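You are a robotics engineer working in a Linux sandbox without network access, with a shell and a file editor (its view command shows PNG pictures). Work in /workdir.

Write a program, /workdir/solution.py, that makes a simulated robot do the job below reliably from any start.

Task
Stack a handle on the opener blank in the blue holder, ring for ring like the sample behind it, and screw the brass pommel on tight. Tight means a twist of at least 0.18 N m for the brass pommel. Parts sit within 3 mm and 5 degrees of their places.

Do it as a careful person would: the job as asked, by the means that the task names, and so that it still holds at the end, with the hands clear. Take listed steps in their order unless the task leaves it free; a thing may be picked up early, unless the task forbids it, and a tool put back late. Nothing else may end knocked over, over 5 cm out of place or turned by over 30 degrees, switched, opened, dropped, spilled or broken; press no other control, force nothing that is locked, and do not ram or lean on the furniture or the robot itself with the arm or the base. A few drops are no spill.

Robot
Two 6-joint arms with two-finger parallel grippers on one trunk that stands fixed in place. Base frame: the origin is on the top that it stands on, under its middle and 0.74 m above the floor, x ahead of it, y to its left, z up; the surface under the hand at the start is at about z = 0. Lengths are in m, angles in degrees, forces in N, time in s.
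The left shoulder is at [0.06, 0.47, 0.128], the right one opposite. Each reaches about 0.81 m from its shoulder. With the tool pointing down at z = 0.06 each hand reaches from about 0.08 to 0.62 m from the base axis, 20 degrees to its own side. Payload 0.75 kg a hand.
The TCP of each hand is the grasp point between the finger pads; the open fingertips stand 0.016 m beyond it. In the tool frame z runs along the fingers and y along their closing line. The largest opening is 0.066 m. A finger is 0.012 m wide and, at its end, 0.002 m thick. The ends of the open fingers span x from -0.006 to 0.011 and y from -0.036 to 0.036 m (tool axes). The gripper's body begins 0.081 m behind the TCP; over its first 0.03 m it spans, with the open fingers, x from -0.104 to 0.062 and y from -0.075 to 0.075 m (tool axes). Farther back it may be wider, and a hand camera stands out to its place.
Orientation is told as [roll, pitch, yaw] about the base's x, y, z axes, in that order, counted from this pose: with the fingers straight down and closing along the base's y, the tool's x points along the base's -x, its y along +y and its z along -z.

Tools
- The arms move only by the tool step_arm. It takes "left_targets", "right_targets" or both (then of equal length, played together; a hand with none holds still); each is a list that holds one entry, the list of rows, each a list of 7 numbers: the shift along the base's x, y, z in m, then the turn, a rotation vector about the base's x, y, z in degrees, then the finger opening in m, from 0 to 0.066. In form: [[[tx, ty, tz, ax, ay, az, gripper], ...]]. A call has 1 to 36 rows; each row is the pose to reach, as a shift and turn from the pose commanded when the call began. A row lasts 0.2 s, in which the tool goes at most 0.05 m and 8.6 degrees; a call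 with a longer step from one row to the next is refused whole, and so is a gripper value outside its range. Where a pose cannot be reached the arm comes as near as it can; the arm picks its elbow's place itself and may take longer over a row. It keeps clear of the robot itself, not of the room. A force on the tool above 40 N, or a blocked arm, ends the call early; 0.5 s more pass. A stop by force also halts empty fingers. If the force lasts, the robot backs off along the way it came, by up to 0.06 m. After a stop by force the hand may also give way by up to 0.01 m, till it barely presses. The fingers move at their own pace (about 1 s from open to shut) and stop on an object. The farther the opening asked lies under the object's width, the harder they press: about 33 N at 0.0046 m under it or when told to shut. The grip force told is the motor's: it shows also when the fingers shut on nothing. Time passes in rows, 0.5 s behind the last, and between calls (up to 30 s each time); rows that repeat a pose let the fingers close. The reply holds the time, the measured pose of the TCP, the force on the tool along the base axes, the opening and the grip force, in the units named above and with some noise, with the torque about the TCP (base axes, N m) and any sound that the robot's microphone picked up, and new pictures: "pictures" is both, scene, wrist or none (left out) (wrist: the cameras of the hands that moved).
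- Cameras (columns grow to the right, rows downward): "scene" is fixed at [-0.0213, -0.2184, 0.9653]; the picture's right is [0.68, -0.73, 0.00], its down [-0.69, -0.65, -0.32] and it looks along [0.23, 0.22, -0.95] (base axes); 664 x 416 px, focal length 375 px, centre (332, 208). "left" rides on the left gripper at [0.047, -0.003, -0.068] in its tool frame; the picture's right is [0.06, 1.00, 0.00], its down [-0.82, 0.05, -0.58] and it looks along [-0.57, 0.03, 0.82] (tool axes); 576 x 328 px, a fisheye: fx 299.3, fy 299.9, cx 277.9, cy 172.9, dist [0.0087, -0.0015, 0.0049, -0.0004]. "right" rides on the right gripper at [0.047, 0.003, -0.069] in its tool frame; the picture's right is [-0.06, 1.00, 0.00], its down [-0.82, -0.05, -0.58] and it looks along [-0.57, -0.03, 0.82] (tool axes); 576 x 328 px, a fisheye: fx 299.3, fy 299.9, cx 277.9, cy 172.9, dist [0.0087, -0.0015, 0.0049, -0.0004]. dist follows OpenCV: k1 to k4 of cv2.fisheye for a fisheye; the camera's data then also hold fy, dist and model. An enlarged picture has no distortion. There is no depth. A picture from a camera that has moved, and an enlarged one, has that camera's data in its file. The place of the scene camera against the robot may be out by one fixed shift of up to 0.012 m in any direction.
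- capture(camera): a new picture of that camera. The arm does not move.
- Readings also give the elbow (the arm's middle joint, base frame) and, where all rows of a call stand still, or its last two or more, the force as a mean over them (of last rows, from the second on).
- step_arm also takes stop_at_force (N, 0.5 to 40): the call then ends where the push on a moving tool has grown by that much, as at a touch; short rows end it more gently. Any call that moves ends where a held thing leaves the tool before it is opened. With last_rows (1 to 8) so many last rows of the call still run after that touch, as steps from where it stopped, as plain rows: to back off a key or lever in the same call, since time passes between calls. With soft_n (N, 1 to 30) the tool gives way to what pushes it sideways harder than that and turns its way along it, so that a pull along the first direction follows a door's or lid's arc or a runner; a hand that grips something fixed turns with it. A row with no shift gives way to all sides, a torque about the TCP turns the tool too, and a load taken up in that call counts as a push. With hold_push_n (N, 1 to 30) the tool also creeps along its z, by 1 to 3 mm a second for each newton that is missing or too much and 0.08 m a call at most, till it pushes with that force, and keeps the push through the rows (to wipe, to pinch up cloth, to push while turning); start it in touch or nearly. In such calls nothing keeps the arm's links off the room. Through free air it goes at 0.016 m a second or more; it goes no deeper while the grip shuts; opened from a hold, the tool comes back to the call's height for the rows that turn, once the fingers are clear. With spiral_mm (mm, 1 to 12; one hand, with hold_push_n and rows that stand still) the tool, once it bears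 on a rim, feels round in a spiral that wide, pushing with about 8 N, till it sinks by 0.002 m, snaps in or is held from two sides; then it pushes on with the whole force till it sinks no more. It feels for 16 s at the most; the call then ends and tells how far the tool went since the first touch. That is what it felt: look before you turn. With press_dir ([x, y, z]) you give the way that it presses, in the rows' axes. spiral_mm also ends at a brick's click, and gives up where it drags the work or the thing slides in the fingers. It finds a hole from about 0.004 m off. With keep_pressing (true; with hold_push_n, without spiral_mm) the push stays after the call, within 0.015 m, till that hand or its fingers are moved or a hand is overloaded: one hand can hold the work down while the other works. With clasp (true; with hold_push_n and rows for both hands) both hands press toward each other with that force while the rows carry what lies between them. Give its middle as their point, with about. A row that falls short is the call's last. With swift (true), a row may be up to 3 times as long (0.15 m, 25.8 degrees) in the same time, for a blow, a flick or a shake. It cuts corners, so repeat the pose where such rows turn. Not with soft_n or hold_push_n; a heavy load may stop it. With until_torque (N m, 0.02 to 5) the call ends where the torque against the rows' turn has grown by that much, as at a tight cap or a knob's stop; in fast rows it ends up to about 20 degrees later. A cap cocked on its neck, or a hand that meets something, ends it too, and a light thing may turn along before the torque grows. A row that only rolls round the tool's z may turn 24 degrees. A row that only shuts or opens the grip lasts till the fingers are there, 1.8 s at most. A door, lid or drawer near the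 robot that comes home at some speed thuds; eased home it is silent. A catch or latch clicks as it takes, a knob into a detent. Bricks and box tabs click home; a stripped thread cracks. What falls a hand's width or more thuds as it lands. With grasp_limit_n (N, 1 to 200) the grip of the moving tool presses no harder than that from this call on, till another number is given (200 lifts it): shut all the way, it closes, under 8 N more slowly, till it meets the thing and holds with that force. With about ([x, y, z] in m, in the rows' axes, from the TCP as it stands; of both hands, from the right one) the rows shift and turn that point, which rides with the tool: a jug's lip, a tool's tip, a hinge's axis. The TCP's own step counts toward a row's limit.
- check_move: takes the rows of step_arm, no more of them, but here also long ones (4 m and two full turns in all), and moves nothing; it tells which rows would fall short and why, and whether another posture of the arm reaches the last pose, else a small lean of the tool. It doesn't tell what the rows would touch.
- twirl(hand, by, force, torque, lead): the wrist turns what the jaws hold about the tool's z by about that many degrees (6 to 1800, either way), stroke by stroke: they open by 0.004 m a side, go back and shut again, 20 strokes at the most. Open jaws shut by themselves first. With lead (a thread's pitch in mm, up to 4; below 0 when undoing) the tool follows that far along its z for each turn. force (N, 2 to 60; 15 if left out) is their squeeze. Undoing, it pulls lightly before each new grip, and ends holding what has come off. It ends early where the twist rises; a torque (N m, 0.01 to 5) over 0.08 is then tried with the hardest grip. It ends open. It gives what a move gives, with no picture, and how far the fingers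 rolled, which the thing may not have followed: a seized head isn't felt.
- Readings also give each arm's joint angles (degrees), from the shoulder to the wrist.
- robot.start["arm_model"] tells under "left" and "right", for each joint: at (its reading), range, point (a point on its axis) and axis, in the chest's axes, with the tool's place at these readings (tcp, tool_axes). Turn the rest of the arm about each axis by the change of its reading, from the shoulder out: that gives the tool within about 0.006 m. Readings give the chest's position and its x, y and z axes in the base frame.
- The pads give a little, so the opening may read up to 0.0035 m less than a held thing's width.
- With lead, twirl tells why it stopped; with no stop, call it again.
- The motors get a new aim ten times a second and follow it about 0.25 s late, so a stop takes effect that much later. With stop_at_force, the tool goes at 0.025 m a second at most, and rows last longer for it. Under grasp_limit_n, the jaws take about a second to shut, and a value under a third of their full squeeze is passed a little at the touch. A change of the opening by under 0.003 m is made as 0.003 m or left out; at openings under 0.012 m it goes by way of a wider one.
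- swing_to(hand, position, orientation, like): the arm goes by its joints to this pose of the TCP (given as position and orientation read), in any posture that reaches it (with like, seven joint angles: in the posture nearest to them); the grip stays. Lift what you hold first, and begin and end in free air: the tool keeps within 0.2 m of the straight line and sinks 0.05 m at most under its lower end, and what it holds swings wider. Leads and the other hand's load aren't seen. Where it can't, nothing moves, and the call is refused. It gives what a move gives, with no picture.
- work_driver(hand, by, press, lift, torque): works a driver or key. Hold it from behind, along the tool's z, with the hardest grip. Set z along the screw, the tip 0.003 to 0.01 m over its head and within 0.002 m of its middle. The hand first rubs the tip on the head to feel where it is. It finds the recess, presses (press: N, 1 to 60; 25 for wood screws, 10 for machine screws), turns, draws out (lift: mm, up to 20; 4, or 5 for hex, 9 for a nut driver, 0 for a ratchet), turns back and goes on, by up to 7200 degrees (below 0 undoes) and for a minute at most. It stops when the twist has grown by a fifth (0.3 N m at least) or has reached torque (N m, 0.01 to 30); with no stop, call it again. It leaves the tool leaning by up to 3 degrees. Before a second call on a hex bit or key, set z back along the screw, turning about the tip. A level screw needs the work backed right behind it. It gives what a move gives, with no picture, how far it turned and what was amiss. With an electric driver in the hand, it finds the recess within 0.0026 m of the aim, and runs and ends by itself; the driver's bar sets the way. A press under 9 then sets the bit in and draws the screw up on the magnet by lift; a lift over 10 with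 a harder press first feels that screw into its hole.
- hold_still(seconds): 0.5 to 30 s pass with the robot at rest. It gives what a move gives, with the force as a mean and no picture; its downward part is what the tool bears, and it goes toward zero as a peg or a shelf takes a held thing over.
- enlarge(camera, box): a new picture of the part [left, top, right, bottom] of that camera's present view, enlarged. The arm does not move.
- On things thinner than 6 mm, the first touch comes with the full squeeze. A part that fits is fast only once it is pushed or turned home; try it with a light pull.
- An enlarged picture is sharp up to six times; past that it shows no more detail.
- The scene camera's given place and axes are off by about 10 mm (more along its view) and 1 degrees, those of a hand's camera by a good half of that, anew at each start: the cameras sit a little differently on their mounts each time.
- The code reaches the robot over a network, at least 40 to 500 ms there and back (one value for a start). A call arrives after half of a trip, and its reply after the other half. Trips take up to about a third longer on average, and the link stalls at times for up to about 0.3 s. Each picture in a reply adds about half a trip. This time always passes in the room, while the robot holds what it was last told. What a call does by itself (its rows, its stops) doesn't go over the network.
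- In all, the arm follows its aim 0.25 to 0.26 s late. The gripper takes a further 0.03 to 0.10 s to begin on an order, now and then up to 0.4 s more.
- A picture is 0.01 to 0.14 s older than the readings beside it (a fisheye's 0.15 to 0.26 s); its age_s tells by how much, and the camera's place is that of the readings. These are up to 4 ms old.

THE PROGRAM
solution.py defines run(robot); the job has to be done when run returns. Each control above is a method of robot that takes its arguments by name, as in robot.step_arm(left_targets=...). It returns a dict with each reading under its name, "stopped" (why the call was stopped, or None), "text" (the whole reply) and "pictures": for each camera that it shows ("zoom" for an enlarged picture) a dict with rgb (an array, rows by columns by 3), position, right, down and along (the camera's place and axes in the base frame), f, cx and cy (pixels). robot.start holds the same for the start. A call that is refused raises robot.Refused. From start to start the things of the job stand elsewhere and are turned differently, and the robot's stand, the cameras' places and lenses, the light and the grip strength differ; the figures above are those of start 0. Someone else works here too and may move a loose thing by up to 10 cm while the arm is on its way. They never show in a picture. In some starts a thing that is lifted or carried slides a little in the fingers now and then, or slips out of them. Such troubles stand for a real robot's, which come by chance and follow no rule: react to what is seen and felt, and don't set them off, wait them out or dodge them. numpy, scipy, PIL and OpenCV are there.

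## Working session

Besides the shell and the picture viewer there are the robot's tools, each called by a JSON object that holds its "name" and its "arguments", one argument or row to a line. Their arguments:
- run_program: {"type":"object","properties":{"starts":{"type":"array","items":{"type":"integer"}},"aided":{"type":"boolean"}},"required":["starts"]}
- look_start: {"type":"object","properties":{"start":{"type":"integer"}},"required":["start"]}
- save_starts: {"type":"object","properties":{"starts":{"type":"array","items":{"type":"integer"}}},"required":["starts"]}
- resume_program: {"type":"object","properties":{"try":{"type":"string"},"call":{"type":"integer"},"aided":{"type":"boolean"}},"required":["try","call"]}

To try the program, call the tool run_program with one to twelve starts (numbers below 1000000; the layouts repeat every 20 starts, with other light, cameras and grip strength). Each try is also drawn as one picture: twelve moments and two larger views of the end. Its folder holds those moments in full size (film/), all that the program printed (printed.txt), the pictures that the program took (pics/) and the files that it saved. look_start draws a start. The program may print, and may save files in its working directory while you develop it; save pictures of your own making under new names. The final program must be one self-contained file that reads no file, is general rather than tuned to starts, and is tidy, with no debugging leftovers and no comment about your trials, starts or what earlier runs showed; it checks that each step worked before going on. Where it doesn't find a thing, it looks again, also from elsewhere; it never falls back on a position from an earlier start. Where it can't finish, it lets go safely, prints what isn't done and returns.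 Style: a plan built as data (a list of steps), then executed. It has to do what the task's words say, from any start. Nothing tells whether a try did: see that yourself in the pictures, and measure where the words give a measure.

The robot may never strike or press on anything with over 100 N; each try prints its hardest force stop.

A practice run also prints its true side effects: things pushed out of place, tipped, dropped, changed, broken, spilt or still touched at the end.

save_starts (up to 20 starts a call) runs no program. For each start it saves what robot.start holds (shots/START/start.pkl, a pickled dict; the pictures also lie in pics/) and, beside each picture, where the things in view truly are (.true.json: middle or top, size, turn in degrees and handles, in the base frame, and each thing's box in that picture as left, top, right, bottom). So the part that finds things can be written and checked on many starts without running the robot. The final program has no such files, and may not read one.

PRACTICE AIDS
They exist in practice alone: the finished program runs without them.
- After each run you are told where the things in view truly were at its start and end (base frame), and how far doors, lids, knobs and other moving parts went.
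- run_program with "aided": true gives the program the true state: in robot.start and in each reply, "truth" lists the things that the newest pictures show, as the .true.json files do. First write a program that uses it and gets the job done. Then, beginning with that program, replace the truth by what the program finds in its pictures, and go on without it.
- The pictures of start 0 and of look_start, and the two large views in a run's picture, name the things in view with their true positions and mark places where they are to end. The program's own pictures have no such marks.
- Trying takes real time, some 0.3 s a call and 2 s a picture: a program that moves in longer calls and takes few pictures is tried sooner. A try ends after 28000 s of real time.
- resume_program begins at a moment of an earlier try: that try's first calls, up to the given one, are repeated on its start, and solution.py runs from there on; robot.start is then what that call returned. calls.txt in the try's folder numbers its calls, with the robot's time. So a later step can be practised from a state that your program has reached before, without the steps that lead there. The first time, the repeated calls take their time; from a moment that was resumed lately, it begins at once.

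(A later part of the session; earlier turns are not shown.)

```bash
cd /workdir; python3 -c "
import pickle,json,numpy as np
for i in [1,4,10,17]:
    T={}
    for c in ['scene','left','right']:
        for t in json.load(open(f'shots/{i}/pics/000_{c}.true.json'))['things']:
            T[(t['name'],tuple(t['centre']))]=t
    print('--',i, len(T))
    for (n,c),t in sorted(T.items()):
        print('   ',n,c,t['size'],t['yaw'],t['tilt'],t['foot_top_z'])
"
python3 -c "
import pickle,json,numpy as np
from PIL import Image, ImageDraw
pos={0:(450,155),1:(340,130),2:(415,80),3:(470,125),4:(402,122),5:(340,60),6:(395,145),7:(308,80),8:(344,108),9:(215,125),10:(432,92),11:(295,172),12:(398,55),13:(372,140),14:(338,112),15:(408,80),16:(262,160),17:(353,125)}
W=Image.new('RGB',(9*180,2*450))
for i,(x,y) in pos.items():
    d=pickle.load(open(f'shots/{i}/start.pkl','rb'))
    im=Image.fromarray(d['pictures']['scene']['rgb']).crop((x-18,y-45,x+18,y+45)).resize((180,450),Image.LANCZOS); ImageDraw.Draw(im).text((5,5),str(i),fill='yellow')
    W.paste(im,(180*(i%9),450*(i//9)))
W.save('tmp/samples.png')
"
```

```text
-- 1 16
    black spacer (0.011, -0.136, 0.02) [0.026, 0.026, 0.005] -84.0 0 [0.017, 0.022]
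    black spacer (0.241, 0.266, 0.02) [0.026, 0.026, 0.005] -57.0 0 [0.017, 0.022]
    blue spacer (0.16, 0.283, 0.02) [0.026, 0.026, 0.005] -57.0 0 [0.017, 0.022]
    brass ferrule (0.192, 0.234, 0.023) [0.026, 0.026, 0.011] -57.0 0 [0.017, 0.028]
    brass pommel (0.075, -0.188, 0.026) [0.026, 0.026, 0.018] -84.0 0 [0.017, 0.035]
    copper ring (0.069, -0.13, 0.02) [0.026, 0.026, 0.005] -84.0 0 [0.017, 0.022]
    copper ring (0.112, 0.251, 0.02) [0.026, 0.026, 0.005] -57.0 0 [0.017, 0.022]
    leather washer (0.023, -0.251, 0.022) [0.026, 0.026, 0.009] -84.0 0 [0.017, 0.026]
    leather washer (0.127, -0.124, 0.022) [0.026, 0.026, 0.009] -84.0 0 [0.017, 0.026]
    leather washer (0.209, 0.314, 0.022) [0.026, 0.026, 0.009] -57.0 0 [0.017, 0.026]
    leather washer (0.272, 0.217, 0.022) [0.026, 0.026, 0.009] -57.0 0 [0.017, 0.026]
    left ring board (0.192, 0.234, 0.011) [0.174, 0.174, 0.021] -57.0 0 [0.0, 0.021]
    maple sleeve (0.165, 0.028, 0.01) [0.026, 0.026, 0.02] 125.0 0 [0.0, 0.02]
    red spacer (0.175, 0.154, 0.02) [0.026, 0.026, 0.005] -57.0 0 [0.017, 0.022]
    white spacer (0.017, -0.194, 0.02) [0.026, 0.026, 0.005] -84.0 0 [0.017, 0.022]
    white spacer (0.081, -0.246, 0.02) [0.026, 0.026, 0.005] -84.0 0 [0.017, 0.022]
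-- 4 16
    black spacer (0.213, -0.143, 0.02) [0.026, 0.026, 0.005] -70.0 0 [0.017, 0.022]
    black spacer (0.347, 0.302, 0.02) [0.026, 0.026, 0.005] -55.0 0 [0.017, 0.022]
    blue spacer (0.266, 0.315, 0.02) [0.026, 0.026, 0.005] -55.0 0 [0.017, 0.022]
    brass ferrule (0.299, 0.268, 0.023) [0.026, 0.026, 0.011] -55.0 0 [0.017, 0.028]
    brass pommel (0.308, -0.259, 0.018) [0.026, 0.026, 0.018] 18.0 0 [0.009, 0.027]
    copper ring (0.218, 0.282, 0.02) [0.026, 0.026, 0.005] -55.0 0 [0.017, 0.022]
    copper ring (0.268, -0.123, 0.02) [0.026, 0.026, 0.005] -70.0 0 [0.017, 0.022]
    leather washer (0.254, -0.252, 0.022) [0.026, 0.026, 0.009] -70.0 0 [0.017, 0.026]
    leather washer (0.313, 0.349, 0.022) [0.026, 0.026, 0.009] -55.0 0 [0.017, 0.026]
    leather washer (0.322, -0.103, 0.022) [0.026, 0.026, 0.009] -70.0 0 [0.017, 0.026]
    leather washer (0.38, 0.254, 0.022) [0.026, 0.026, 0.009] -55.0 0 [0.017, 0.026]
    left ring board (0.299, 0.268, 0.011) [0.174, 0.174, 0.021] -55.0 0 [0.0, 0.021]
    maple sleeve (0.46, 0.147, 0.01) [0.026, 0.026, 0.02] 1.0 0 [0.0, 0.02]
    red spacer (0.285, 0.187, 0.02) [0.026, 0.026, 0.005] -55.0 0 [0.017, 0.022]
    white spacer (0.233, -0.198, 0.02) [0.026, 0.026, 0.005] -70.0 0 [0.017, 0.022]
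    white spacer (0.308, -0.232, 0.02) [0.026, 0.026, 0.005] -70.0 0 [0.017, 0.022]
-- 10 16
    black spacer (0.12, -0.261, 0.02) [0.026, 0.026, 0.005] 126.0 0 [0.017, 0.022]
    black spacer (0.177, 0.184, 0.02) [0.026, 0.026, 0.005] 103.0 0 [0.017, 0.022]
    blue spacer (0.201, -0.274, 0.02) [0.026, 0.026, 0.005] 126.0 0 [0.017, 0.022]
    brass ferrule (0.167, -0.227, 0.023) [0.026, 0.026, 0.011] 126.0 0 [0.017, 0.028]
    brass pommel (0.084, 0.325, 0.013) [0.026, 0.026, 0.018] -160.0 24 [-0.001, 0.027]
    copper ring (0.12, 0.172, 0.02) [0.026, 0.026, 0.005] 103.0 0 [0.017, 0.022]
    copper ring (0.248, -0.239, 0.02) [0.026, 0.026, 0.005] 126.0 0 [0.017, 0.022]
    green spacer (0.214, -0.193, 0.02) [0.026, 0.026, 0.005] 126.0 0 [0.017, 0.022]
    leather washer (0.064, 0.159, 0.022) [0.026, 0.026, 0.009] 103.0 0 [0.017, 0.026]
    leather washer (0.086, -0.214, 0.022) [0.026, 0.026, 0.009] 126.0 0 [0.017, 0.026]
    leather washer (0.152, 0.298, 0.022) [0.026, 0.026, 0.009] 103.0 0 [0.017, 0.026]
    leather washer (0.155, -0.308, 0.022) [0.026, 0.026, 0.009] 126.0 0 [0.017, 0.026]
    maple sleeve (0.269, 0.228, 0.01) [0.026, 0.026, 0.02] 30.0 0 [0.0, 0.02]
    red spacer (0.18, -0.146, 0.02) [0.026, 0.026, 0.005] 126.0 0 [0.017, 0.022]
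    white spacer (0.095, 0.285, 0.02) [0.026, 0.026, 0.005] 103.0 0 [0.017, 0.022]
    white spacer (0.164, 0.241, 0.02) [0.026, 0.026, 0.005] 103.0 0 [0.017, 0.022]
-- 17 16
    black spacer (0.225, 0.0, 0.02) [0.026, 0.026, 0.005] -98.0 0 [0.017, 0.022]
    black spacer (0.34, 0.29, 0.02) [0.026, 0.026, 0.005] -125.0 0 [0.017, 0.022]
    blue spacer (0.326, 0.371, 0.02) [0.026, 0.026, 0.005] -125.0 0 [0.017, 0.022]
    brass ferrule (0.293, 0.323, 0.023) [0.026, 0.026, 0.011] -125.0 0 [0.017, 0.028]
    brass pommel (0.274, -0.065, 0.026) [0.026, 0.026, 0.018] -98.0 0 [0.017, 0.035]
    copper ring (0.278, 0.404, 0.02) [0.026, 0.026, 0.005] -125.0 0 [0.017, 0.022]
    copper ring (0.282, -0.008, 0.02) [0.026, 0.026, 0.005] -98.0 0 [0.017, 0.022]
    green spacer (0.245, 0.356, 0.02) [0.026, 0.026, 0.005] -125.0 0 [0.017, 0.022]
    leather washer (0.208, -0.114, 0.022) [0.026, 0.026, 0.009] -98.0 0 [0.017, 0.026]
    leather washer (0.307, 0.243, 0.022) [0.026, 0.026, 0.009] -125.0 0 [0.017, 0.026]
    leather washer (0.34, -0.016, 0.022) [0.026, 0.026, 0.009] -98.0 0 [0.017, 0.026]
    leather washer (0.373, 0.338, 0.022) [0.026, 0.026, 0.009] -125.0 0 [0.017, 0.026]
    maple sleeve (0.313, -0.218, 0.01) [0.026, 0.026, 0.02] -171.0 0 [0.0, 0.02]
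    red spacer (0.212, 0.309, 0.02) [0.026, 0.026, 0.005] -125.0 0 [0.017, 0.022]
    white spacer (0.217, -0.057, 0.02) [0.026, 0.026, 0.005] -98.0 0 [0.017, 0.022]
    white spacer (0.265, -0.123, 0.02) [0.026, 0.026, 0.005] -98.0 0 [0.017, 0.022]
```

View /workdir/tmp/samples.png

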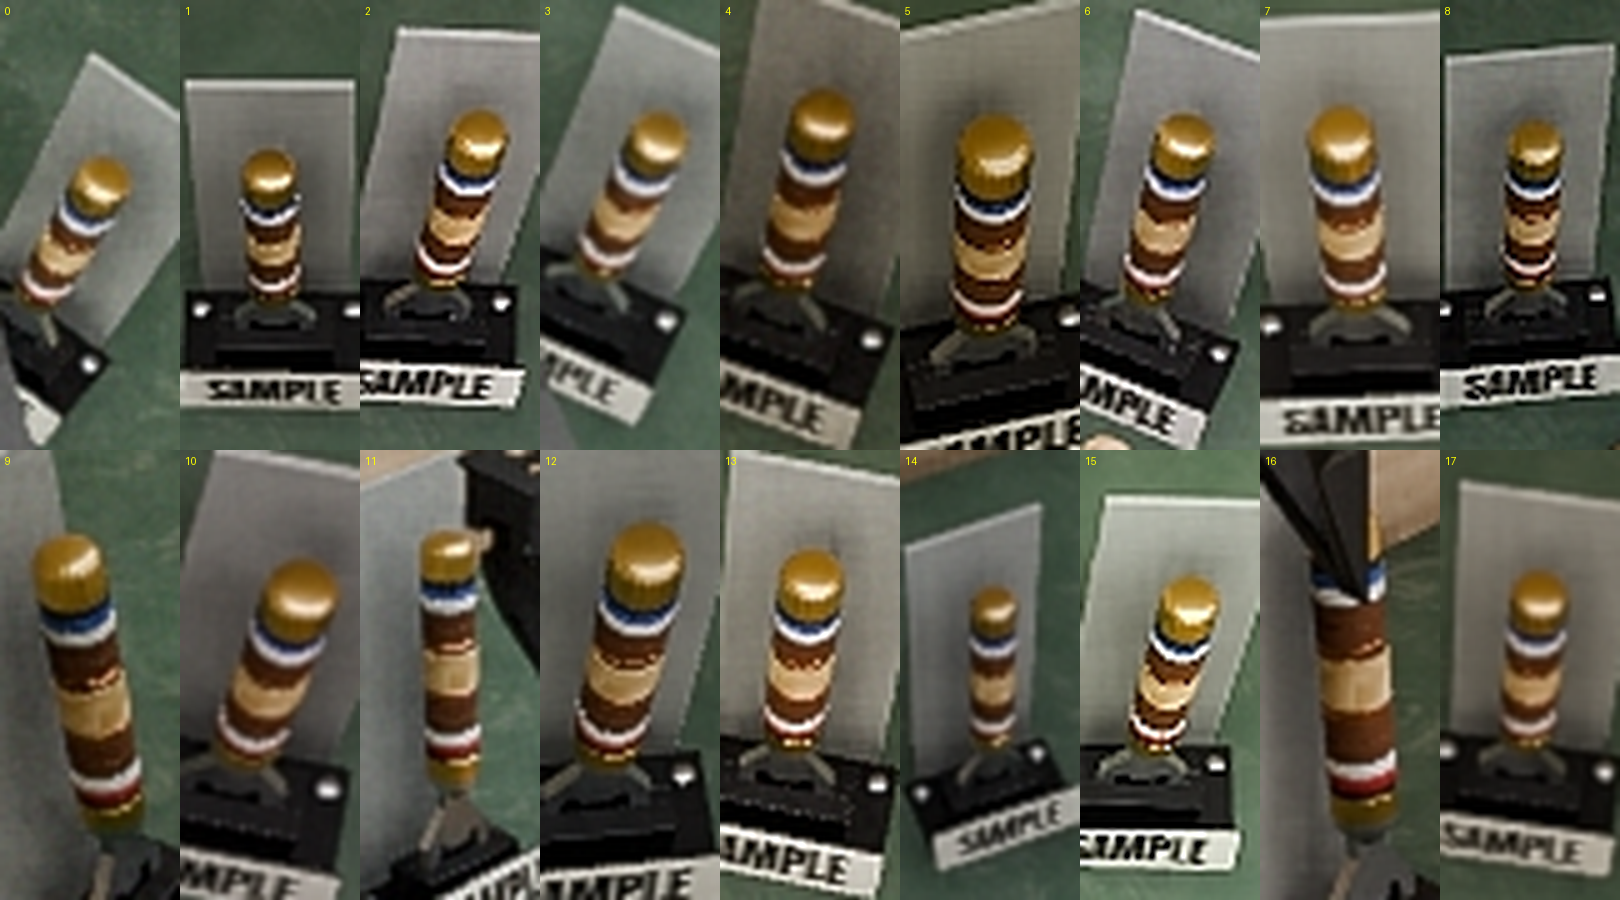

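```bash
cd /workdir; mkdir -p dev; cat > dev/base0.py <<'EOF'
import numpy as np, pickle, time, os
from scipy.spatial.transform import Rotation as Rot
R0=np.diag([-1.,1.,-1.])
def rpy(o): return Rot.from_euler('xyz',o,degrees=True).as_matrix()@R0
class B:
    def __init__(s,robot):
        s.r=robot; s.last=robot.start; s.log=[]
        s.cmd={h:[np.array(s.last[h+'_position']),rpy(s.last[h+'_orientation']),0.066] for h in('left','right')}
    def call(s,name,**k):
        t=time.time()
        r=getattr(s.r,name)(**k)
        s.log.append((name,k,r))
        if 'left_position' in r: s.last=r
        return r
    def save(s): pickle.dump(s.log,open('log.pkl','wb'))
    def move(s,h,p=None,R=None,g=None,v=0.03,w=7,hold=1,**k):
        p0,Ra,g0=s.cmd[h]
        p=p0 if p is None else np.array(p,float); R=Ra if R is None else R; g=g0 if g is None else g
        rv=Rot.from_matrix(R@Ra.T).as_rotvec(degrees=True)
        n=max(1,int(np.ceil(max(np.linalg.norm(p-p0)/v,np.linalg.norm(rv)/w))))
        rows=[[*((p-p0)*i/n),*(rv*i/n),g] for i in range(1,n+1)]
        rows+=[rows[-1]]*hold
        r=s.call('step_arm',**{h+'_targets':[[list(map(float,x)) for x in rows]]},**k)
        s.cmd[h]=[p,R,g]
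        print('move',h,np.round(p,4),'-> err mm',np.round((np.array(r[h+'_position'])-p)*1000,1),'rot',np.round(Rot.from_matrix(rpy(r[h+'_orientation'])@R.T).as_rotvec(degrees=True),1),'F',r[h+'_contact_force'],'gap',r[h+'_finger_gap'],r[h+'_gripper_force'],'t',r['t'],r['stopped'])
        return r
EOF
cat dev/base0.py > solution.py; cat >> solution.py <<'EOF'
def run(robot):
    b=B(robot)
    print(os.getcwd(), os.listdir('.'), [x for x in dir(robot) if not x.startswith('_')])
    t0=time.time()
    r=b.move('right',[0.30,-0.10,0.27],rpy([0,-20,0]),pictures='wrist')
    print(r['text']); print(r.keys())
    r=b.call('enlarge',camera='right',box=[180,60,380,300])
    print(r['text']); print({k:(v if k!='rgb' else v.shape) for k,v in r['pictures']['zoom'].items()}, r.keys())
    r=b.move('right',[0.36,-0.09,0.2],rpy([0,-40,0]),pictures='wrist')
    r=b.call('enlarge',camera='right',box=[180,20,380,300])
    print({k:(v if k!='rgb' else v.shape) for k,v in r['pictures']['zoom'].items()}, r.keys())
    r=b.move('right',[0.30,-0.10,0.27],rpy([0,0,0]))
    r=b.move('right',[0.24,0.0,0.25],rpy([0,0,0]),pictures='wrist')
    r=b.call('enlarge',camera='right',box=[200,0,360,180])
    print({k:(v if k!='rgb' else v.shape) for k,v in r['pictures']['zoom'].items()}, r.keys())
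    r=b.move('right',[0.15,-0.23,0.25],rpy([0,0,0]))
    r=b.move('right',[0.14,-0.23,0.08],rpy([0,0,0]),pictures='wrist')
    r=b.call('enlarge',camera='right',box=[200,20,360,180])
    r=b.call('enlarge',camera='right',box=[0,0,576,328])
    print({k:(v if k!='rgb' else v.shape) for k,v in r['pictures']['zoom'].items()}, r.keys())
    r=b.call('enlarge',camera='scene',box=[400,110,510,200])
    print({k:(v if k!='rgb' else v.shape) for k,v in r['pictures']['zoom'].items()}, r.keys())
    r=b.call('enlarge',camera='scene',box=[320,160,390,230])
    print({k:(v if k!='rgb' else v.shape) for k,v in r['pictures']['zoom'].items()}, r.keys())
    print(time.time()-t0)
    b.save()
EOF
```

```text
(no output)
```

{"name": "run_program", "arguments": {
  "starts": [0],
  "aided": true
}}

```text
start 0: the program ran to its end; ended at 13 s after 13 calls; force stops 0; side effects: none; picture: runs/003_start0/film.png
truly, at the start (base frame, m): brass ferrule middle [0.398, 0.182, 0.023], turned -57.0 degrees; black spacer middle [0.1, -0.171, 0.02], turned -80.0 degrees; red spacer middle [0.381, 0.102, 0.02], turned -57.0 degrees; white spacer middle [0.177, -0.275, 0.02], turned -80.0 degrees; leather washer middle [0.416, 0.262, 0.022], turned -57.0 degrees; leather washer middle [0.12, -0.285, 0.022], turned -80.0 degrees; copper ring middle [0.318, 0.199, 0.02], turned -57.0 degrees; maple sleeve middle [0.263, -0.173, 0.01], turned 101.0 degrees; copper ring middle [0.157, -0.161, 0.02], turned -80.0 degrees; leather washer middle [0.478, 0.164, 0.022], turned -57.0 degrees; leather washer middle [0.214, -0.151, 0.022], turned -80.0 degrees; white spacer middle [0.11, -0.228, 0.02], turned -80.0 degrees; blue spacer middle [0.367, 0.231, 0.02], turned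 -57.0 degrees; black spacer middle [0.447, 0.213, 0.02], turned -57.0 degrees; brass pommel middle [0.155, -0.233, 0.022], turned 95.0 degrees; opener blank middle [0.25, 0.0, 0.1], turned -90.0 degrees
truly, at the end (base frame, m): brass ferrule middle [0.398, 0.182, 0.023], turned -57.0 degrees; black spacer middle [0.1, -0.171, 0.02], turned -80.0 degrees; red spacer middle [0.381, 0.102, 0.02], turned -57.0 degrees; white spacer middle [0.177, -0.275, 0.02], turned -80.0 degrees; leather washer middle [0.416, 0.262, 0.022], turned -57.0 degrees; leather washer middle [0.12, -0.285, 0.022], turned -80.0 degrees; copper ring middle [0.318, 0.199, 0.02], turned -57.0 degrees; maple sleeve middle [0.263, -0.173, 0.01], turned 101.0 degrees; copper ring middle [0.157, -0.161, 0.02], turned -80.0 degrees; leather washer middle [0.478, 0.164, 0.022], turned -57.0 degrees; leather washer middle [0.214, -0.151, 0.022], turned -80.0 degrees; white spacer middle [0.11, -0.228, 0.02], turned -80.0 degrees; blue spacer middle [0.367, 0.231, 0.02], turned -57.0 degrees; black spacer middle [0.447, 0.213, 0.02], turned -57.0 degrees; brass pommel middle [0.155, -0.233, 0.022], turned 95.0 degrees; right ring board middle [0.167, -0.218, 0.011], turned -80.0 degrees
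18 times; it has an f, cx and cy of its own', 'truth', 'pictures'])
move right [ 0.36 -0.09  0.2 ] -> err mm [-1.9 -2.8  8.4] rot [ 0.8 -0.1  0.7] F [0.9, 1.0, 3.0] gap 0.0659 0.1 t 3.2 None
{'position': array([ 0.2786, -0.0916,  0.23  ]), 'right': array([0.0316, 0.9981, 0.0523]), 'down': array([ 0.253 , -0.0586,  0.9657]), 'along': array([ 0.9669, -0.0174, -0.2544]), 'f': 547.4, 'cx': 283.2, 'cy': 318.8, 'age_s': 0.222, 'rgb': (576, 576, 3)} dict_keys(['stopped', 'text', '1.83 times; it has an f, cx and cy of its own', 'truth', 'pictures'])
move right [ 0.3  -0.1   0.27] -> err mm [-2.3 -2.5  6.7] rot [ 0.4 -0.6  0. ] F [-6.8, -9.0, -6.0] gap 0.0659 0.0 t 5.5 None
move right [0.24 0.   0.25] -> err mm [ 1.8 -2.9  2.6] rot [ 0.3 -0.2  0. ] F [-4.3, -13.7, -7.6] gap 0.0659 0.1 t 7.1 None
{'position': array([ 0.195 , -0.0007,  0.3207]), 'right': array([0.0581, 0.9983, 0.0066]), 'down': array([ 0.8138, -0.0512,  0.5788]), 'along': array([ 0.5781, -0.0283, -0.8155]), 'f': 833.4, 'cx': 280.7, 'cy': 555.7, 'age_s': 0.244, 'rgb': (576, 576, 3)} dict_keys(['stopped', 'text', '2.78 times; it has an f, cx and cy of its own', 'truth', 'pictures'])
move right [ 0.15 -0.23  0.25] -> err mm [-0.9  2.6  4.6] rot [ 0.2 -0.2  0. ] F [2.9, 5.3, 2.0] gap 0.0659 0.0 t 10.0 None
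move right [ 0.14 -0.23  0.08] -> err mm [-0.9 -1.9 12.2] rot [ 1.1 -0.5 -0.1] F [1.1, -0.1, 3.7] gap 0.0659 0.1 t 12.0 None
{'position': array([ 0.0914, -0.2302,  0.1593]), 'right': array([0.0594, 0.998 , 0.0205]), 'down': array([ 0.8111, -0.0602,  0.5817]), 'along': array([ 0.5819, -0.018 , -0.8131]), 'f': 154.8, 'cx': 243.9, 'cy': 331.7, 'age_s': 0.233, 'rgb': (576, 576, 3)} dict_keys(['stopped', 'text', '0.52 times; it has an f, cx and cy of its own', 'truth', 'pictures'])
{'position': array([-0.0213, -0.2184,  0.9653]), 'right': array([ 0.6831, -0.7303,  0.    ]), 'down': array([-0.6917, -0.6471, -0.3206]), 'along': array([ 0.2341,  0.219 , -0.9472]), 'f': 1732.0, 'cx': -236.5, 'cy': 453.0, 'age_s': 0.078, 'rgb': (416, 664, 3)} dict_keys(['stopped', 'text', '4.62 times; it has an f, cx and cy of its own', 'truth', 'pictures'])
{'position': array([-0.0213, -0.2184,  0.9653]), 'right': array([ 0.6831, -0.7303,  0.    ]), 'down': array([-0.6917, -0.6471, -0.3206]), 'along': array([ 0.2341,  0.219 , -0.9472]), 'f': 2226.8, 'cx': 195.3, 'cy': 285.3, 'age_s': 0.08, 'rgb': (416, 664, 3)} dict_keys(['stopped', 'text', '5.94 times; it has an f, cx and cy of its own', 'truth', 'pictures'])
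32.6948504447937
```

```bash
cd /workdir; ls -R runs/003_start0; cat runs/003_start0/printed.txt | cut -c1-1500; cat runs/003_start0/calls.txt | cut -c1-300
```

```text
runs/003_start0:
calls.txt
film
film.png
log.pkl
pics
printed.txt
solution.py

runs/003_start0/film:
00_0s.png
01_0s.png
02_5s.png
03_5s.png
04_5s.png
05_5s.png
06_12s.png
07_12s.png
08_12s.png
09_12s.png
10_13s.png
11_13s.png

runs/003_start0/pics:
000_left.json
000_left.png
000_right.json
000_right.png
000_scene.json
000_scene.png
001_right.json
001_right.png
002_zoom.json
002_zoom.png
003_right.json
003_right.png
004_zoom.json
004_zoom.png
007_right.json
007_right.png
008_zoom.json
008_zoom.png
010_right.json
010_right.png
012_zoom.json
012_zoom.png
013_zoom.json
013_zoom.png
014_zoom.json
014_zoom.png
015_zoom.json
015_zoom.png
/workdir/runs/003_start0 ['.link', 'solution.py', 'printed.txt', 'pics'] ['Refused', 'start']
move right [ 0.3  -0.1   0.27] -> err mm [ 1.9  1.6 -6.7] rot [-0.9  0.8  0.4] F [4.5, 9.3, 4.1] gap 0.0659 0.0 t 1.4 None
t: 1.4
left_position: [0.2751, 0.2238, 0.3262]
left_orientation: [0.4, 0.4, 0.0]
left_contact_force: [-1.3, 0.5, -0.7]
left_wrist_torque: [0.04, 0.06, 0.0]
left_finger_gap: 0.0659
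left_gripper_force: 0.1
left_joint angles: [48.9, -2.9, 0.0, 74.3, 0.0, 109.1, 48.8]
left_elbow: [0.089, 0.437, 0.431]
right_position: [0.3019, -0.0984, 0.2633]
right_orientation: [-1.0, -19.2, 0.7]
right_contact_force: [4.5, 9.3, 4.1]
right_wrist_torque: [-0.13, 0.13, -0.07]
right_finger_gap: 0.0659
right_gripper_force: 0.0
right_joint angles: [64.8, 11.2, 0.0, 70.9, -17.6, 90.2, 62.9]
right_elbow: [0.1102, -0.3651, 0.4109]
right joints allow a turn about the tool's z of: [110.0, -230.0]
chest position: [-0.0001, -0.0001, 0.128]
chest axes: [[1.0, 0.0, 0.0], [0.0, 1.0, 0.0], [0.0, 0.0, 1.0]]
dict_keys(['stopped', 'text', 't', 'left_position', 'left_orientation', 'left_contact_force', 'left_wrist_torque', 'left_finger_gap', 'left_gripper_force', 'left_joint angles', 'left_elbow', 'right_position', 'right_orientation', 'right_contact_force', 'right_wrist_torque', 'right_finger_gap', 'right_gripper_force', 'right_joint angles', 'right_elbow', "right joints allow a turn about the tool's z of", 'chest position', 'chest axes', 'truth', 'pictures'])
2.18 times; it has an f, cx and cy of its own
{'position': array([ 0.2353, -0.0955,  0.3121]), 'right': array([0.0484, 0.9989, 0.0034]), 'down': array([ 0.5822, -0.031 ,  0.8125]), 'along': array([ 0.8116, -0.0373, -0.583 ]), 'f': 653.8, 'cx': 282.4, 'cy': 268.8, 'age_s': 0.245, 'rgb': (576, 576, 3)} dict_keys(['stopped', 'text', '2.18 times; it has an f, cx and cy of its own', 'truth', 'pictures'])
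move right [ 0.36 -0.09  0.2 ] -> err mm [-1.9 -2.8  8.4] rot [ 0.8 -0.1  0.7] F [0.9, 1.0, 3.0] gap 0.0659 0.1 t 3.2 None
{'position': array([ 0.2786, -0.0916,  0.23  ]), 'right': array([0.0316, 0.9981, 0.0523]), 'down': array([ 0.253 , -0.0586,  0.9657]), 'along': array([ 0.9669, -0.0174, -0.2544]), 'f': 547.4, 'cx': 283.2, 'cy': 318.8, 'age_s': 0.222, 'rgb': (576, 576, 3)} dict_keys(['stopped', 'text', '1.83 times; it has an f, cx and cy of its own', 'truth', 'pictures'])
move right [ 0.3  -0.1   0.27] -> err mm [-2.3 -2.5  6.7] rot [ 0.4 -0.6  0. ] F [-6.8, -9.0, -6.0] gap 0.0659 0.0 t 5.5 None
move right [0.24 0.   0.25] -> err mm [ 1.8 -2.9  2.6] rot [ 0.3 -0.2  0. ] F [-4.3, -13.7, -7.6] gap 0.0659 0.1 t 7.1 None
{'position': array([ 0.195 , -0.0007,  0.3207]), 'right': array([0.0581, 0.9983, 0.0066]), 'down': array([ 0.8138, -0.0512,  0.5788]), 'along': array([ 0.5781, -0.0283, -0.8155]), 'f': 833.4, 'cx': 280.7, 'cy': 555.7, 'age_s': 0.244, 'rgb': (576, 576, 3)} dict_keys(['stopped', 'text', '2.78 times; it has an f, cx and cy of its own', 'truth', 'pictures'])
move right [ 0.15 -0.23  0.25] -> err mm [-0.9  2.6  4.6] rot [ 0.2 -0.2  0. ] F [2.9, 5.3, 2.0] gap 0.0659 0.0 t 10.0 None
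move right [ 0.14 -0.23  0.08] -> err mm [-0.9 -1.9 12.2] rot [ 1.1 -0.5 -0.1] F [1.1, -0.1, 3.7] gap 0.0659 0.1 t 12.0 None
{'position': array([ 0.0914, -0.2302,  0.1593]), 'right': array([0.0594, 0.998 , 0.0205]), 'down': array([ 0.8111, -0.0602,  0.5817]), 'along': array([ 0.5819, -0.018 , -0.8131]), 'f': 154.8, 'cx': 243.9, 'cy': 331.7, 'age_s': 0.233, 'rgb': (576, 576, 3)} dict_keys(['stopped', 'text', '0.52 times; it has an f, cx and cy of its own', 'truth', 'pictures'])
{'position': array([-0.0213, -0.2184,  0.9653]), 'right': array([ 0.6831, -0.7303,  0.    ]), 'down': array([-0.6917, -0.6471, -0.3206]), 'along': array([ 0.2341,  0.219 , -0.9472]), 'f': 1732.0, 'cx': -236.5, 'cy': 453.0, 'age_s': 0.078, 'rgb': (416, 664, 3)} dict_keys(['stopped', 'text', '4.62 times; it has an f, cx and cy of its own', 'truth', 'pictures'])
{'position': array([-0.0213, -0.2184,  0.9653]), 'right': array([ 0.6831, -0.7303,  0.    ]), 'down': array([-0.6917, -0.6471, -0.3206]), 'along': array([ 0.2341,  0.219 , -0.9472]), 'f': 2226.8, 'cx': 195.3, 'cy': 285.3, 'age_s': 0.08, 'rgb': (416, 664, 3)} dict_keys(['stopped', 'text', '5.94 times; it has an f, cx and cy of its own', 'truth', 'pictures'])
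32.6948504447937
1 1.4 s step_arm
2 1.6 s enlarge
3 3.2 s step_arm
4 3.4 s enlarge
5 5.5 s step_arm
6 7.1 s step_arm
7 7.3 s enlarge
8 10.0 s step_arm
9 12.0 s step_arm
10 12.2 s enlarge
11 12.3 s enlarge
12 12.5 s enlarge
13 12.7 s enlarge
```

View /workdir/runs/003_start0/film.png

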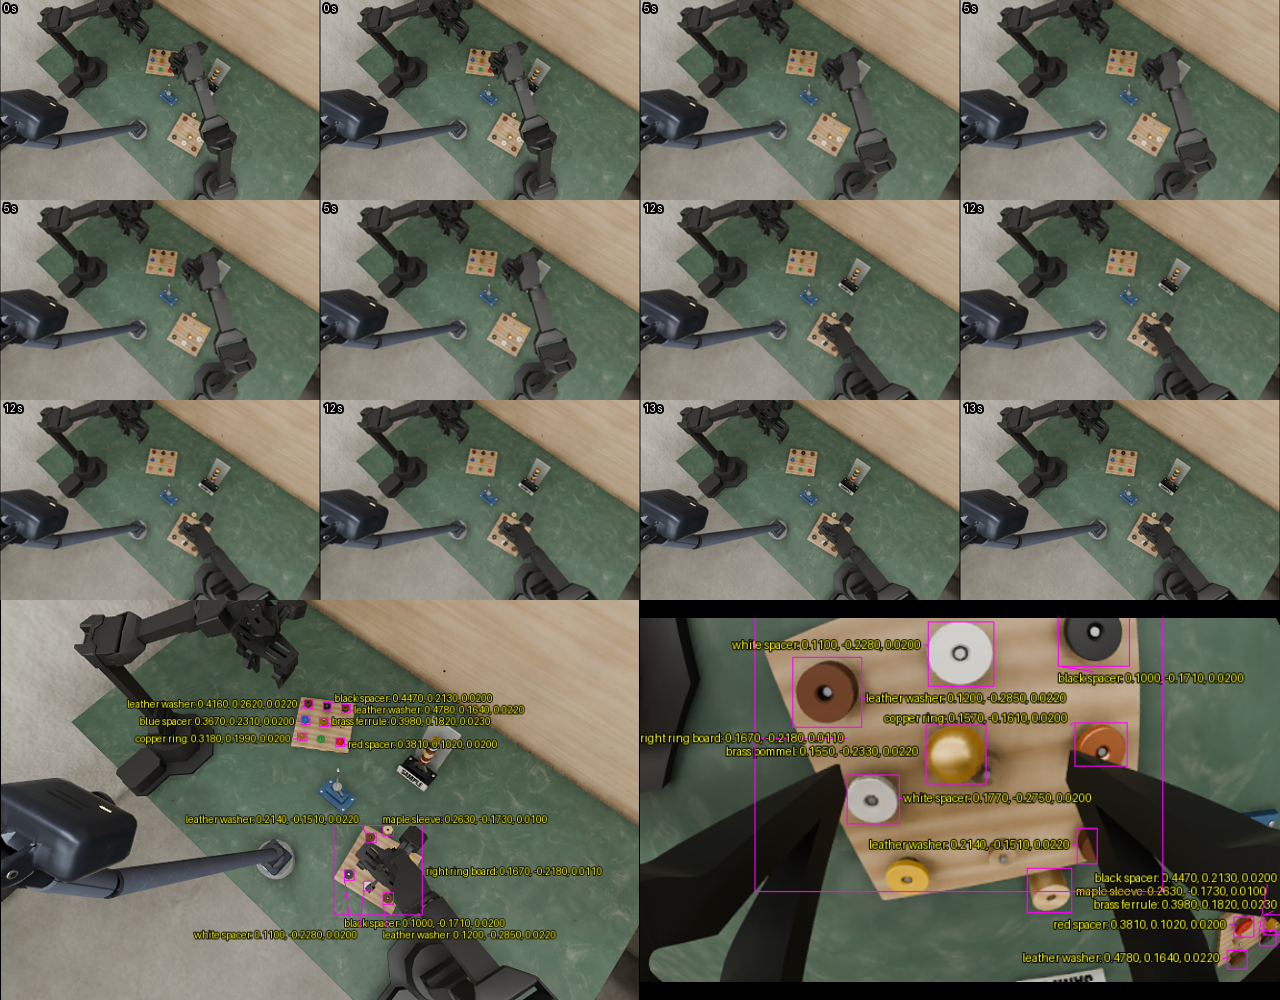

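```bash
cd /workdir; cat > dev/mont.py <<'EOF'
import sys
from PIL import Image, ImageDraw
def mont(files,out,cols=3,size=None):
    ims=[Image.open(f).convert('RGB') if isinstance(f,str) else Image.fromarray(f) for f in files]
    if size: ims=[i.resize((size,int(i.height*size/i.width)),Image.LANCZOS) for i in ims]
    w=max(i.width for i in ims); h=max(i.height for i in ims)
    W=Image.new('RGB',(w*min(cols,len(ims)),h*((len(ims)+cols-1)//cols)))
    for k,i in enumerate(ims):
        ImageDraw.Draw(i).text((3,3),files[k].split('/')[-1] if isinstance(files[k],str) else str(k),fill='yellow')
        W.paste(i,(w*(k%cols),h*(k//cols)))
    W.save(out)
if __name__=='__main__':
    mont(sys.argv[4:],sys.argv[1],int(sys.argv[2]),int(sys.argv[3]) or None)
EOF
cd runs/003_start0/pics; python3 ../../../dev/mont.py /workdir/tmp/a.png 3 0 002_zoom.png 004_zoom.png 008_zoom.png 012_zoom.png 014_zoom.png 015_zoom.png
```

```text
(no output)
```

View /workdir/tmp/a.png

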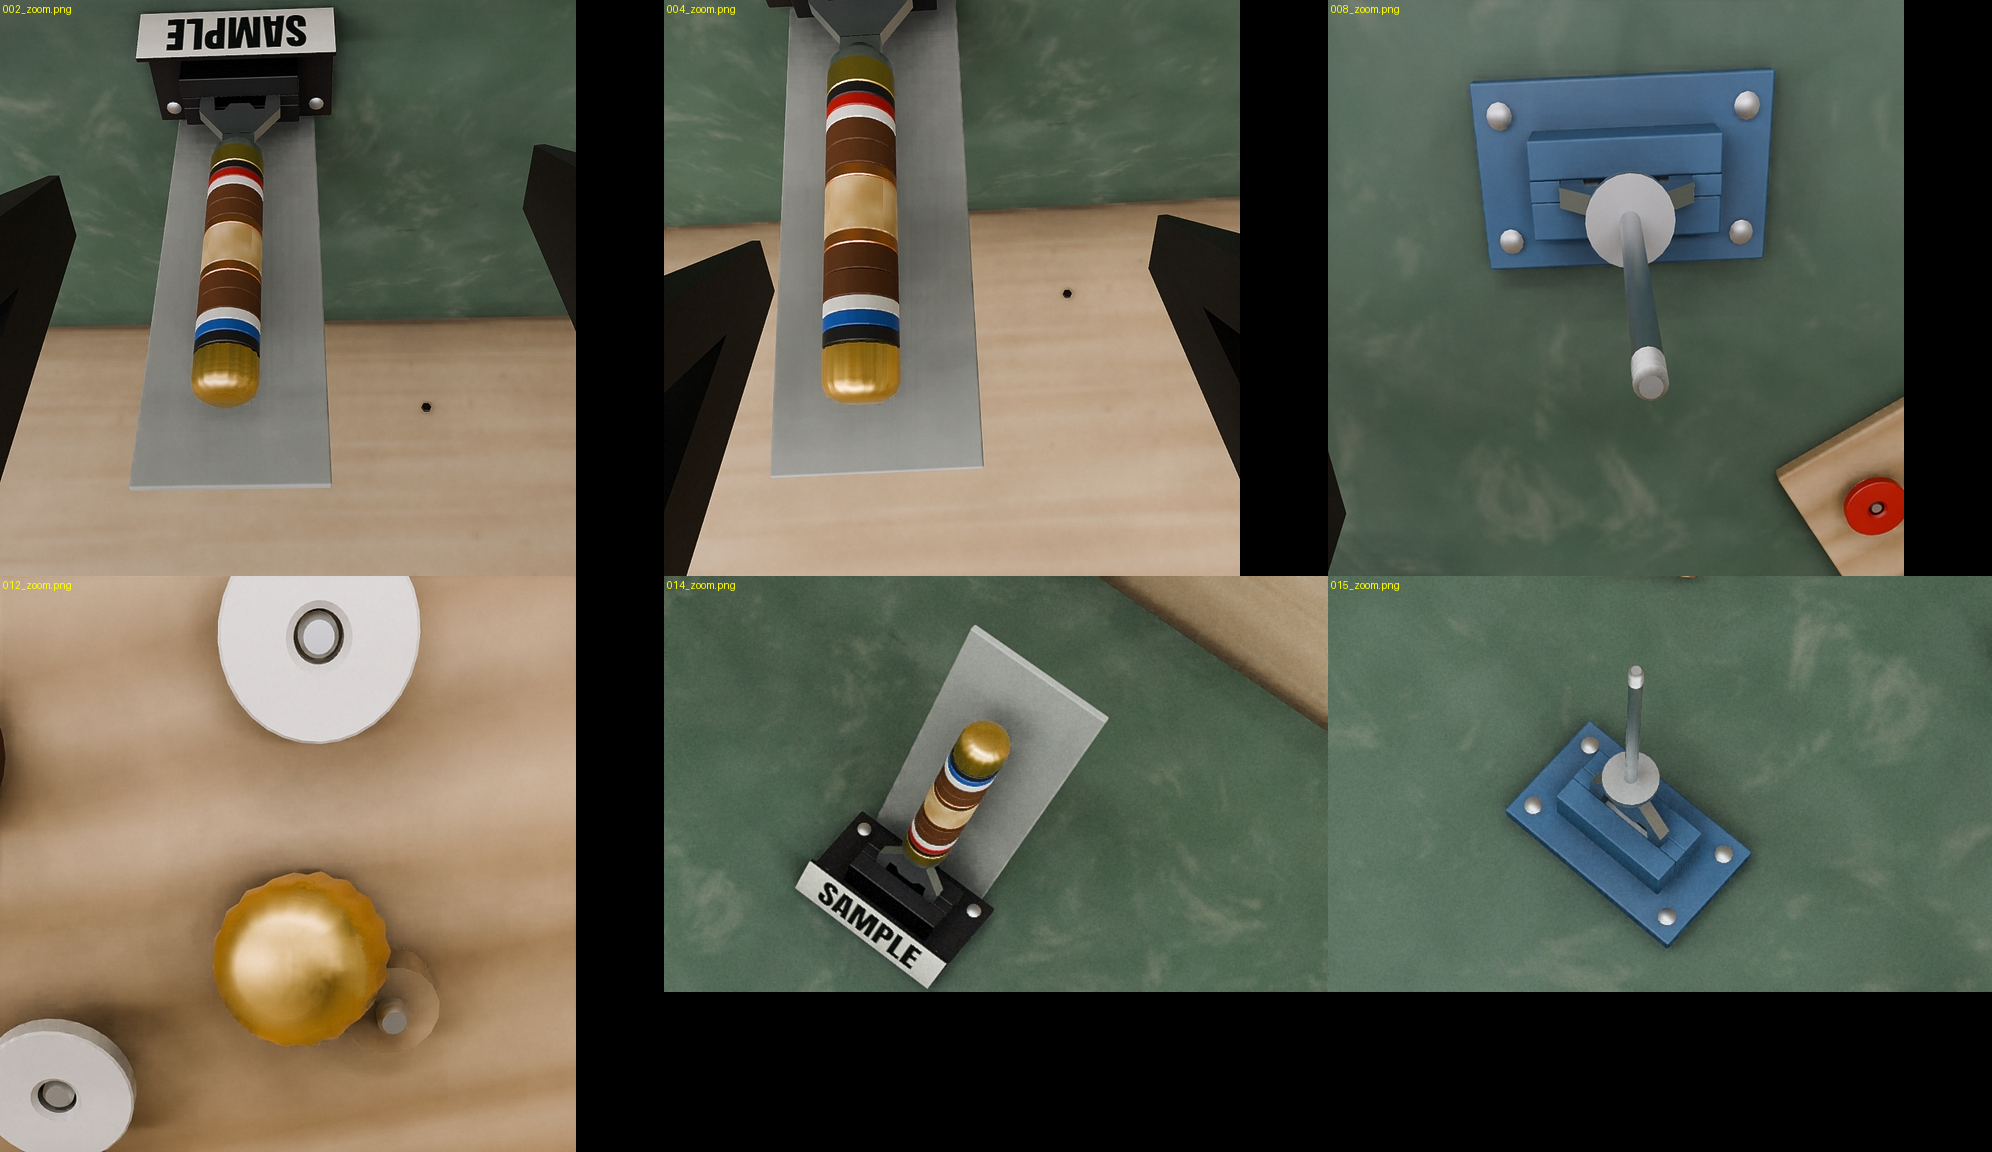

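```bash
cd /workdir; cat > dev/kin.py <<'EOF'
import numpy as np
from scipy.spatial.transform import Rotation as Rot
R0=np.diag([-1.,1.,-1.])
def rpy(o): return Rot.from_euler('xyz',o,degrees=True).as_matrix()@R0
class Kin:
    def __init__(s,start,h):
        m=start['arm_model'][h]; k=[0,1,3,4,5,6]
        s.at=np.radians(np.array(m['at'])[k]); s.rng=np.radians(np.array(m['range'])[k])
        c=np.array(start['chest position'])
        s.pt=np.array(m['point'])[k]+c; s.ax=np.array(m['axis'])[k]; s.ax/=np.linalg.norm(s.ax,axis=1)[:,None]
        s.p=np.array(m['tcp'])+c; s.R=Rot.from_matrix(np.array(m['tool_axes']).T).as_matrix()
    def fk(s,q,jac=False):
        R=np.eye(3); t=np.zeros(3); A=[];P=[]
        for a,p,d in zip(s.ax,s.pt,q-s.at):
            A.append(R@a);P.append(R@p+t)
            r=Rot.from_rotvec(a*d).as_matrix()
            t=t+R@(p-r@p); R=R@r
        p=R@s.p+t
        if jac:
            A=np.array(A);P=np.array(P)
            return p,R@s.R,np.vstack([np.cross(A,p-P).T,A.T])
        return p,R@s.R
    def ik(s,p,R,q):
        q=q.copy()
        for i in range(30):
            a,b,J=s.fk(q,True)
            e=np.r_[p-a,Rot.from_matrix(R@b.T).as_rotvec()]
            if np.abs(e).max()<1e-7:break
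            d=np.linalg.solve(J.T@J+1e-6*np.eye(6),J.T@e); q+=d*min(1,0.3/np.abs(d).max())
        return q
def joints(r,h): return np.radians(np.array(r[h+'_joint angles'])[[0,1,3,4,5,6]])
EOF
python3 -c "
import sys; sys.path.insert(0,'dev')
from kin import *
import pickle
np.set_printoptions(precision=2,suppress=True)
st=pickle.load(open('shots/0/start.pkl','rb'))
K=Kin(st,'right')
for n,k,r in pickle.load(open('runs/003_start0/log.pkl','rb')):
    if n=='step_arm':
        p,R=K.fk(joints(r,'right'))
        print((p-r['right_position'])*1000,Rot.from_matrix(R@rpy(r['right_orientation']).T).as_rotvec(degrees=True), r['right_joint angles'])
"
cat dev/kin.py dev/base0.py > solution.py; cat >> solution.py <<'EOF'
def run(robot):
    b=B(robot)
    b.move('left',[0.25,0.25,0.27])
    b.move('right',[0.2,-0.15,0.28])
    R=Rot.from_euler('z',68,degrees=True).as_matrix()@rpy([0,-30,0])
    b.move('right',[0.24,-0.03,0.24],R)
    p=b.cmd['right'][0].copy()
    for ax in range(3):
        for d in [1]*5+[-1]*10+[1]*5:
            p=p.copy(); p[ax]+=d*0.003
            b.move('right',p,hold=0)
    for i in range(3):
        r=b.call('hold_still',seconds=2); print(r['right_position'],r['right_orientation'],r['right_contact_force'])
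    R=Rot.from_euler('z',-100,degrees=True).as_matrix()@rpy([0,-55,0])
    b.move('left',[0.22,0.16,0.27],R,pictures='both')
    b.call('enlarge',camera='left',box=[130,20,430,320])
    b.move('right',R=Rot.from_euler('z',0,degrees=True).as_matrix()@rpy([0,0,0]),p=[0.24,-0.03,0.24])
    b.call('enlarge',camera='left',box=[130,20,430,320])
    b.move('right',R=Rot.from_euler('z',90,degrees=True).as_matrix()@rpy([0,0,0]),g=0.026,hold=4)
    b.call('enlarge',camera='left',box=[130,20,430,320])
    b.save()
EOF
```

```text
[-0.23  0.11 -0.  ] [-0.02  0.02  0.06] [64.8, 11.2, 0.0, 70.9, -17.6, 90.2, 62.9]
[-0.05  0.37 -0.21] [ 0.02 -0.02  0.04] [65.6, 10.8, 0.0, 88.9, -39.3, 65.9, 77.0]
[ 0.25 -0.2  -0.03] [ 0.03 -0.07 -0.03] [57.2, 17.3, 0.0, 57.3, -0.3, 104.7, 57.1]
[-0.3  -0.12 -0.35] [-0.06 -0.04  0.01] [68.8, 35.5, 0.0, 32.1, -0.1, 112.1, 68.7]
[ 0.   -0.14  0.22] [-0.05 -0.01  0.05] [69.9, -19.0, 0.0, 104.5, -0.1, 94.3, 69.8]
[-0.09 -0.17 -0.33] [-0.08  0.02 -0.  ] [71.7, -14.5, 0.0, 132.7, -0.1, 60.7, 71.8]
```

{"name": "run_program", "arguments": {
  "starts": [0]
}}

```text
start 0: the program ran to its end; ended at 74 s after 72 calls; force stops 0; side effects: none; picture: runs/004_start0/film.png
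truly, at the start (base frame, m): brass ferrule middle [0.398, 0.182, 0.023], turned -57.0 degrees; black spacer middle [0.1, -0.171, 0.02], turned -80.0 degrees; red spacer middle [0.381, 0.102, 0.02], turned -57.0 degrees; white spacer middle [0.177, -0.275, 0.02], turned -80.0 degrees; leather washer middle [0.416, 0.262, 0.022], turned -57.0 degrees; leather washer middle [0.12, -0.285, 0.022], turned -80.0 degrees; copper ring middle [0.318, 0.199, 0.02], turned -57.0 degrees; maple sleeve middle [0.263, -0.173, 0.01], turned 101.0 degrees; copper ring middle [0.157, -0.161, 0.02], turned -80.0 degrees; leather washer middle [0.478, 0.164, 0.022], turned -57.0 degrees; leather washer middle [0.214, -0.151, 0.022], turned -80.0 degrees; white spacer middle [0.11, -0.228, 0.02], turned -80.0 degrees; blue spacer middle [0.367, 0.231, 0.02], turned -57.0 degrees; black spacer middle [0.447, 0.213, 0.02], turned -57.0 degrees; brass pommel middle [0.155, -0.233, 0.022], turned 95.0 degrees; opener blank middle [0.25, 0.0, 0.1], turned -90.0 degrees
truly, at the end (base frame, m): black spacer middle [0.1, -0.171, 0.02], turned -80.0 degrees; red spacer middle [0.381, 0.102, 0.02], turned -57.0 degrees; white spacer middle [0.177, -0.275, 0.02], turned -80.0 degrees; leather washer middle [0.416, 0.262, 0.022], turned -57.0 degrees; leather washer middle [0.12, -0.285, 0.022], turned -80.0 degrees; copper ring middle [0.318, 0.199, 0.02], turned -57.0 degrees; maple sleeve middle [0.263, -0.173, 0.01], turned 101.0 degrees; copper ring middle [0.157, -0.161, 0.02], turned -80.0 degrees; leather washer middle [0.478, 0.164, 0.022], turned -57.0 degrees; leather washer middle [0.214, -0.151, 0.022], turned -80.0 degrees; white spacer middle [0.11, -0.228, 0.02], turned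 -80.0 degrees; black spacer middle [0.447, 0.213, 0.02], turned -57.0 degrees; brass pommel middle [0.155, -0.233, 0.022], turned 95.0 degrees; opener blank middle [0.25, 0.0, 0.1], turned -90.0 degrees; green spacer middle [0.349, 0.151, 0.02], turned -57.0 degrees; right ring board middle [0.167, -0.218, 0.011], turned -80.0 degrees
 0.5] F [-2.3, -6.5, -3.8] gap 0.0659 0.1 t 42.6 None
move right [ 0.24  -0.03   0.252] -> err mm [-0.9 -3.6  4.5] rot [0.2 1.  0.5] F [-0.1, -1.5, 2.0] gap 0.0659 0.1 t 43.5 None
move right [ 0.24  -0.03   0.249] -> err mm [-0.4 -2.7  7. ] rot [0.5 0.9 0.5] F [1.1, 1.5, 2.9] gap 0.0659 0.0 t 44.3 None
move right [ 0.24  -0.03   0.246] -> err mm [-0.4 -3.   6.8] rot [0.4 1.  0.5] F [1.5, 2.7, 4.0] gap 0.0659 0.1 t 45.1 None
move right [ 0.24  -0.03   0.243] -> err mm [-0.5 -2.7  7. ] rot [0.4 1.  0.5] F [2.0, 1.7, 3.4] gap 0.0659 0.1 t 45.9 None
move right [ 0.24 -0.03  0.24] -> err mm [-0.5 -2.8  6.8] rot [0.5 0.9 0.4] F [0.9, 2.1, 3.1] gap 0.0659 0.0 t 46.7 None
move right [ 0.24  -0.03   0.237] -> err mm [-0.6 -2.4  7.4] rot [0.5 0.9 0.4] F [1.0, 2.3, 3.5] gap 0.0659 0.0 t 47.5 None
move right [ 0.24  -0.03   0.234] -> err mm [-0.7 -2.5  7.6] rot [0.5 0.9 0.4] F [1.2, 1.7, 3.6] gap 0.0659 0.1 t 48.3 None
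move right [ 0.24  -0.03   0.231] -> err mm [-0.7 -2.8  6.8] rot [0.5 0.9 0.4] F [0.3, 1.3, 3.8] gap 0.0659 0.0 t 49.1 None
move right [ 0.24  -0.03   0.228] -> err mm [-0.5 -2.5  7.5] rot [0.6 0.9 0.4] F [0.9, 1.5, 3.8] gap 0.0659 0.0 t 49.9 None
move right [ 0.24  -0.03   0.225] -> err mm [-0.7 -2.8  7.6] rot [0.6 0.9 0.4] F [1.2, 1.4, 3.5] gap 0.0659 0.1 t 50.8 None
move right [ 0.24  -0.03   0.228] -> err mm [-0.8 -3.4  3.7] rot [0.3 1.  0.4] F [-0.7, -4.0, -3.0] gap 0.0659 0.1 t 51.6 None
move right [ 0.24  -0.03   0.231] -> err mm [-1.3 -3.9  1.5] rot [0.1 1.1 0.4] F [-3.2, -5.9, -4.1] gap 0.0659 0.0 t 52.4 None
move right [ 0.24  -0.03   0.234] -> err mm [-1.2 -4.2  0.4] rot [-0.1  1.2  0.4] F [-2.8, -4.8, -3.7] gap 0.0659 0.1 t 53.2 None
move right [ 0.24  -0.03   0.237] -> err mm [-1.4 -3.6  0.7] rot [0.  1.1 0.4] F [-2.9, -5.8, -3.8] gap 0.0659 0.1 t 54.0 None
move right [ 0.24 -0.03  0.24] -> err mm [-1.4 -4.   0.3] rot [-0.1  1.2  0.5] F [-2.0, -4.7, -3.5] gap 0.0659 0.0 t 54.8 None
[0.2387, -0.0336, 0.241] [1.2, -29.6, 67.9] [-2.1, -4.8, -4.3]
[0.2388, -0.0333, 0.2415] [1.2, -29.6, 67.9] [-1.1, -3.6, -2.4]
[0.2388, -0.0332, 0.2418] [1.2, -29.7, 67.9] [-1.7, -1.6, -2.4]
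move left [0.22 0.16 0.27] -> err mm [-1.6  1.5  4.9] rot [-0.3  0.2 -0.4] F [-1.0, -0.4, 2.7] gap 0.0659 0.0 t 66.6 None
move right [ 0.24 -0.03  0.24] -> err mm [-2.5 -1.7  3.5] rot [ 0.5 -0.5  0.6] F [-4.6, -10.9, -5.6] gap 0.0659 0.0 t 70.0 None
move right [ 0.24 -0.03  0.24] -> err mm [-2.2 -1.8  4.8] rot [-0.3  1.4 -0.2] F [-4.9, -11.1, -5.8] gap 0.0259 0.2 t 74.1 None
```

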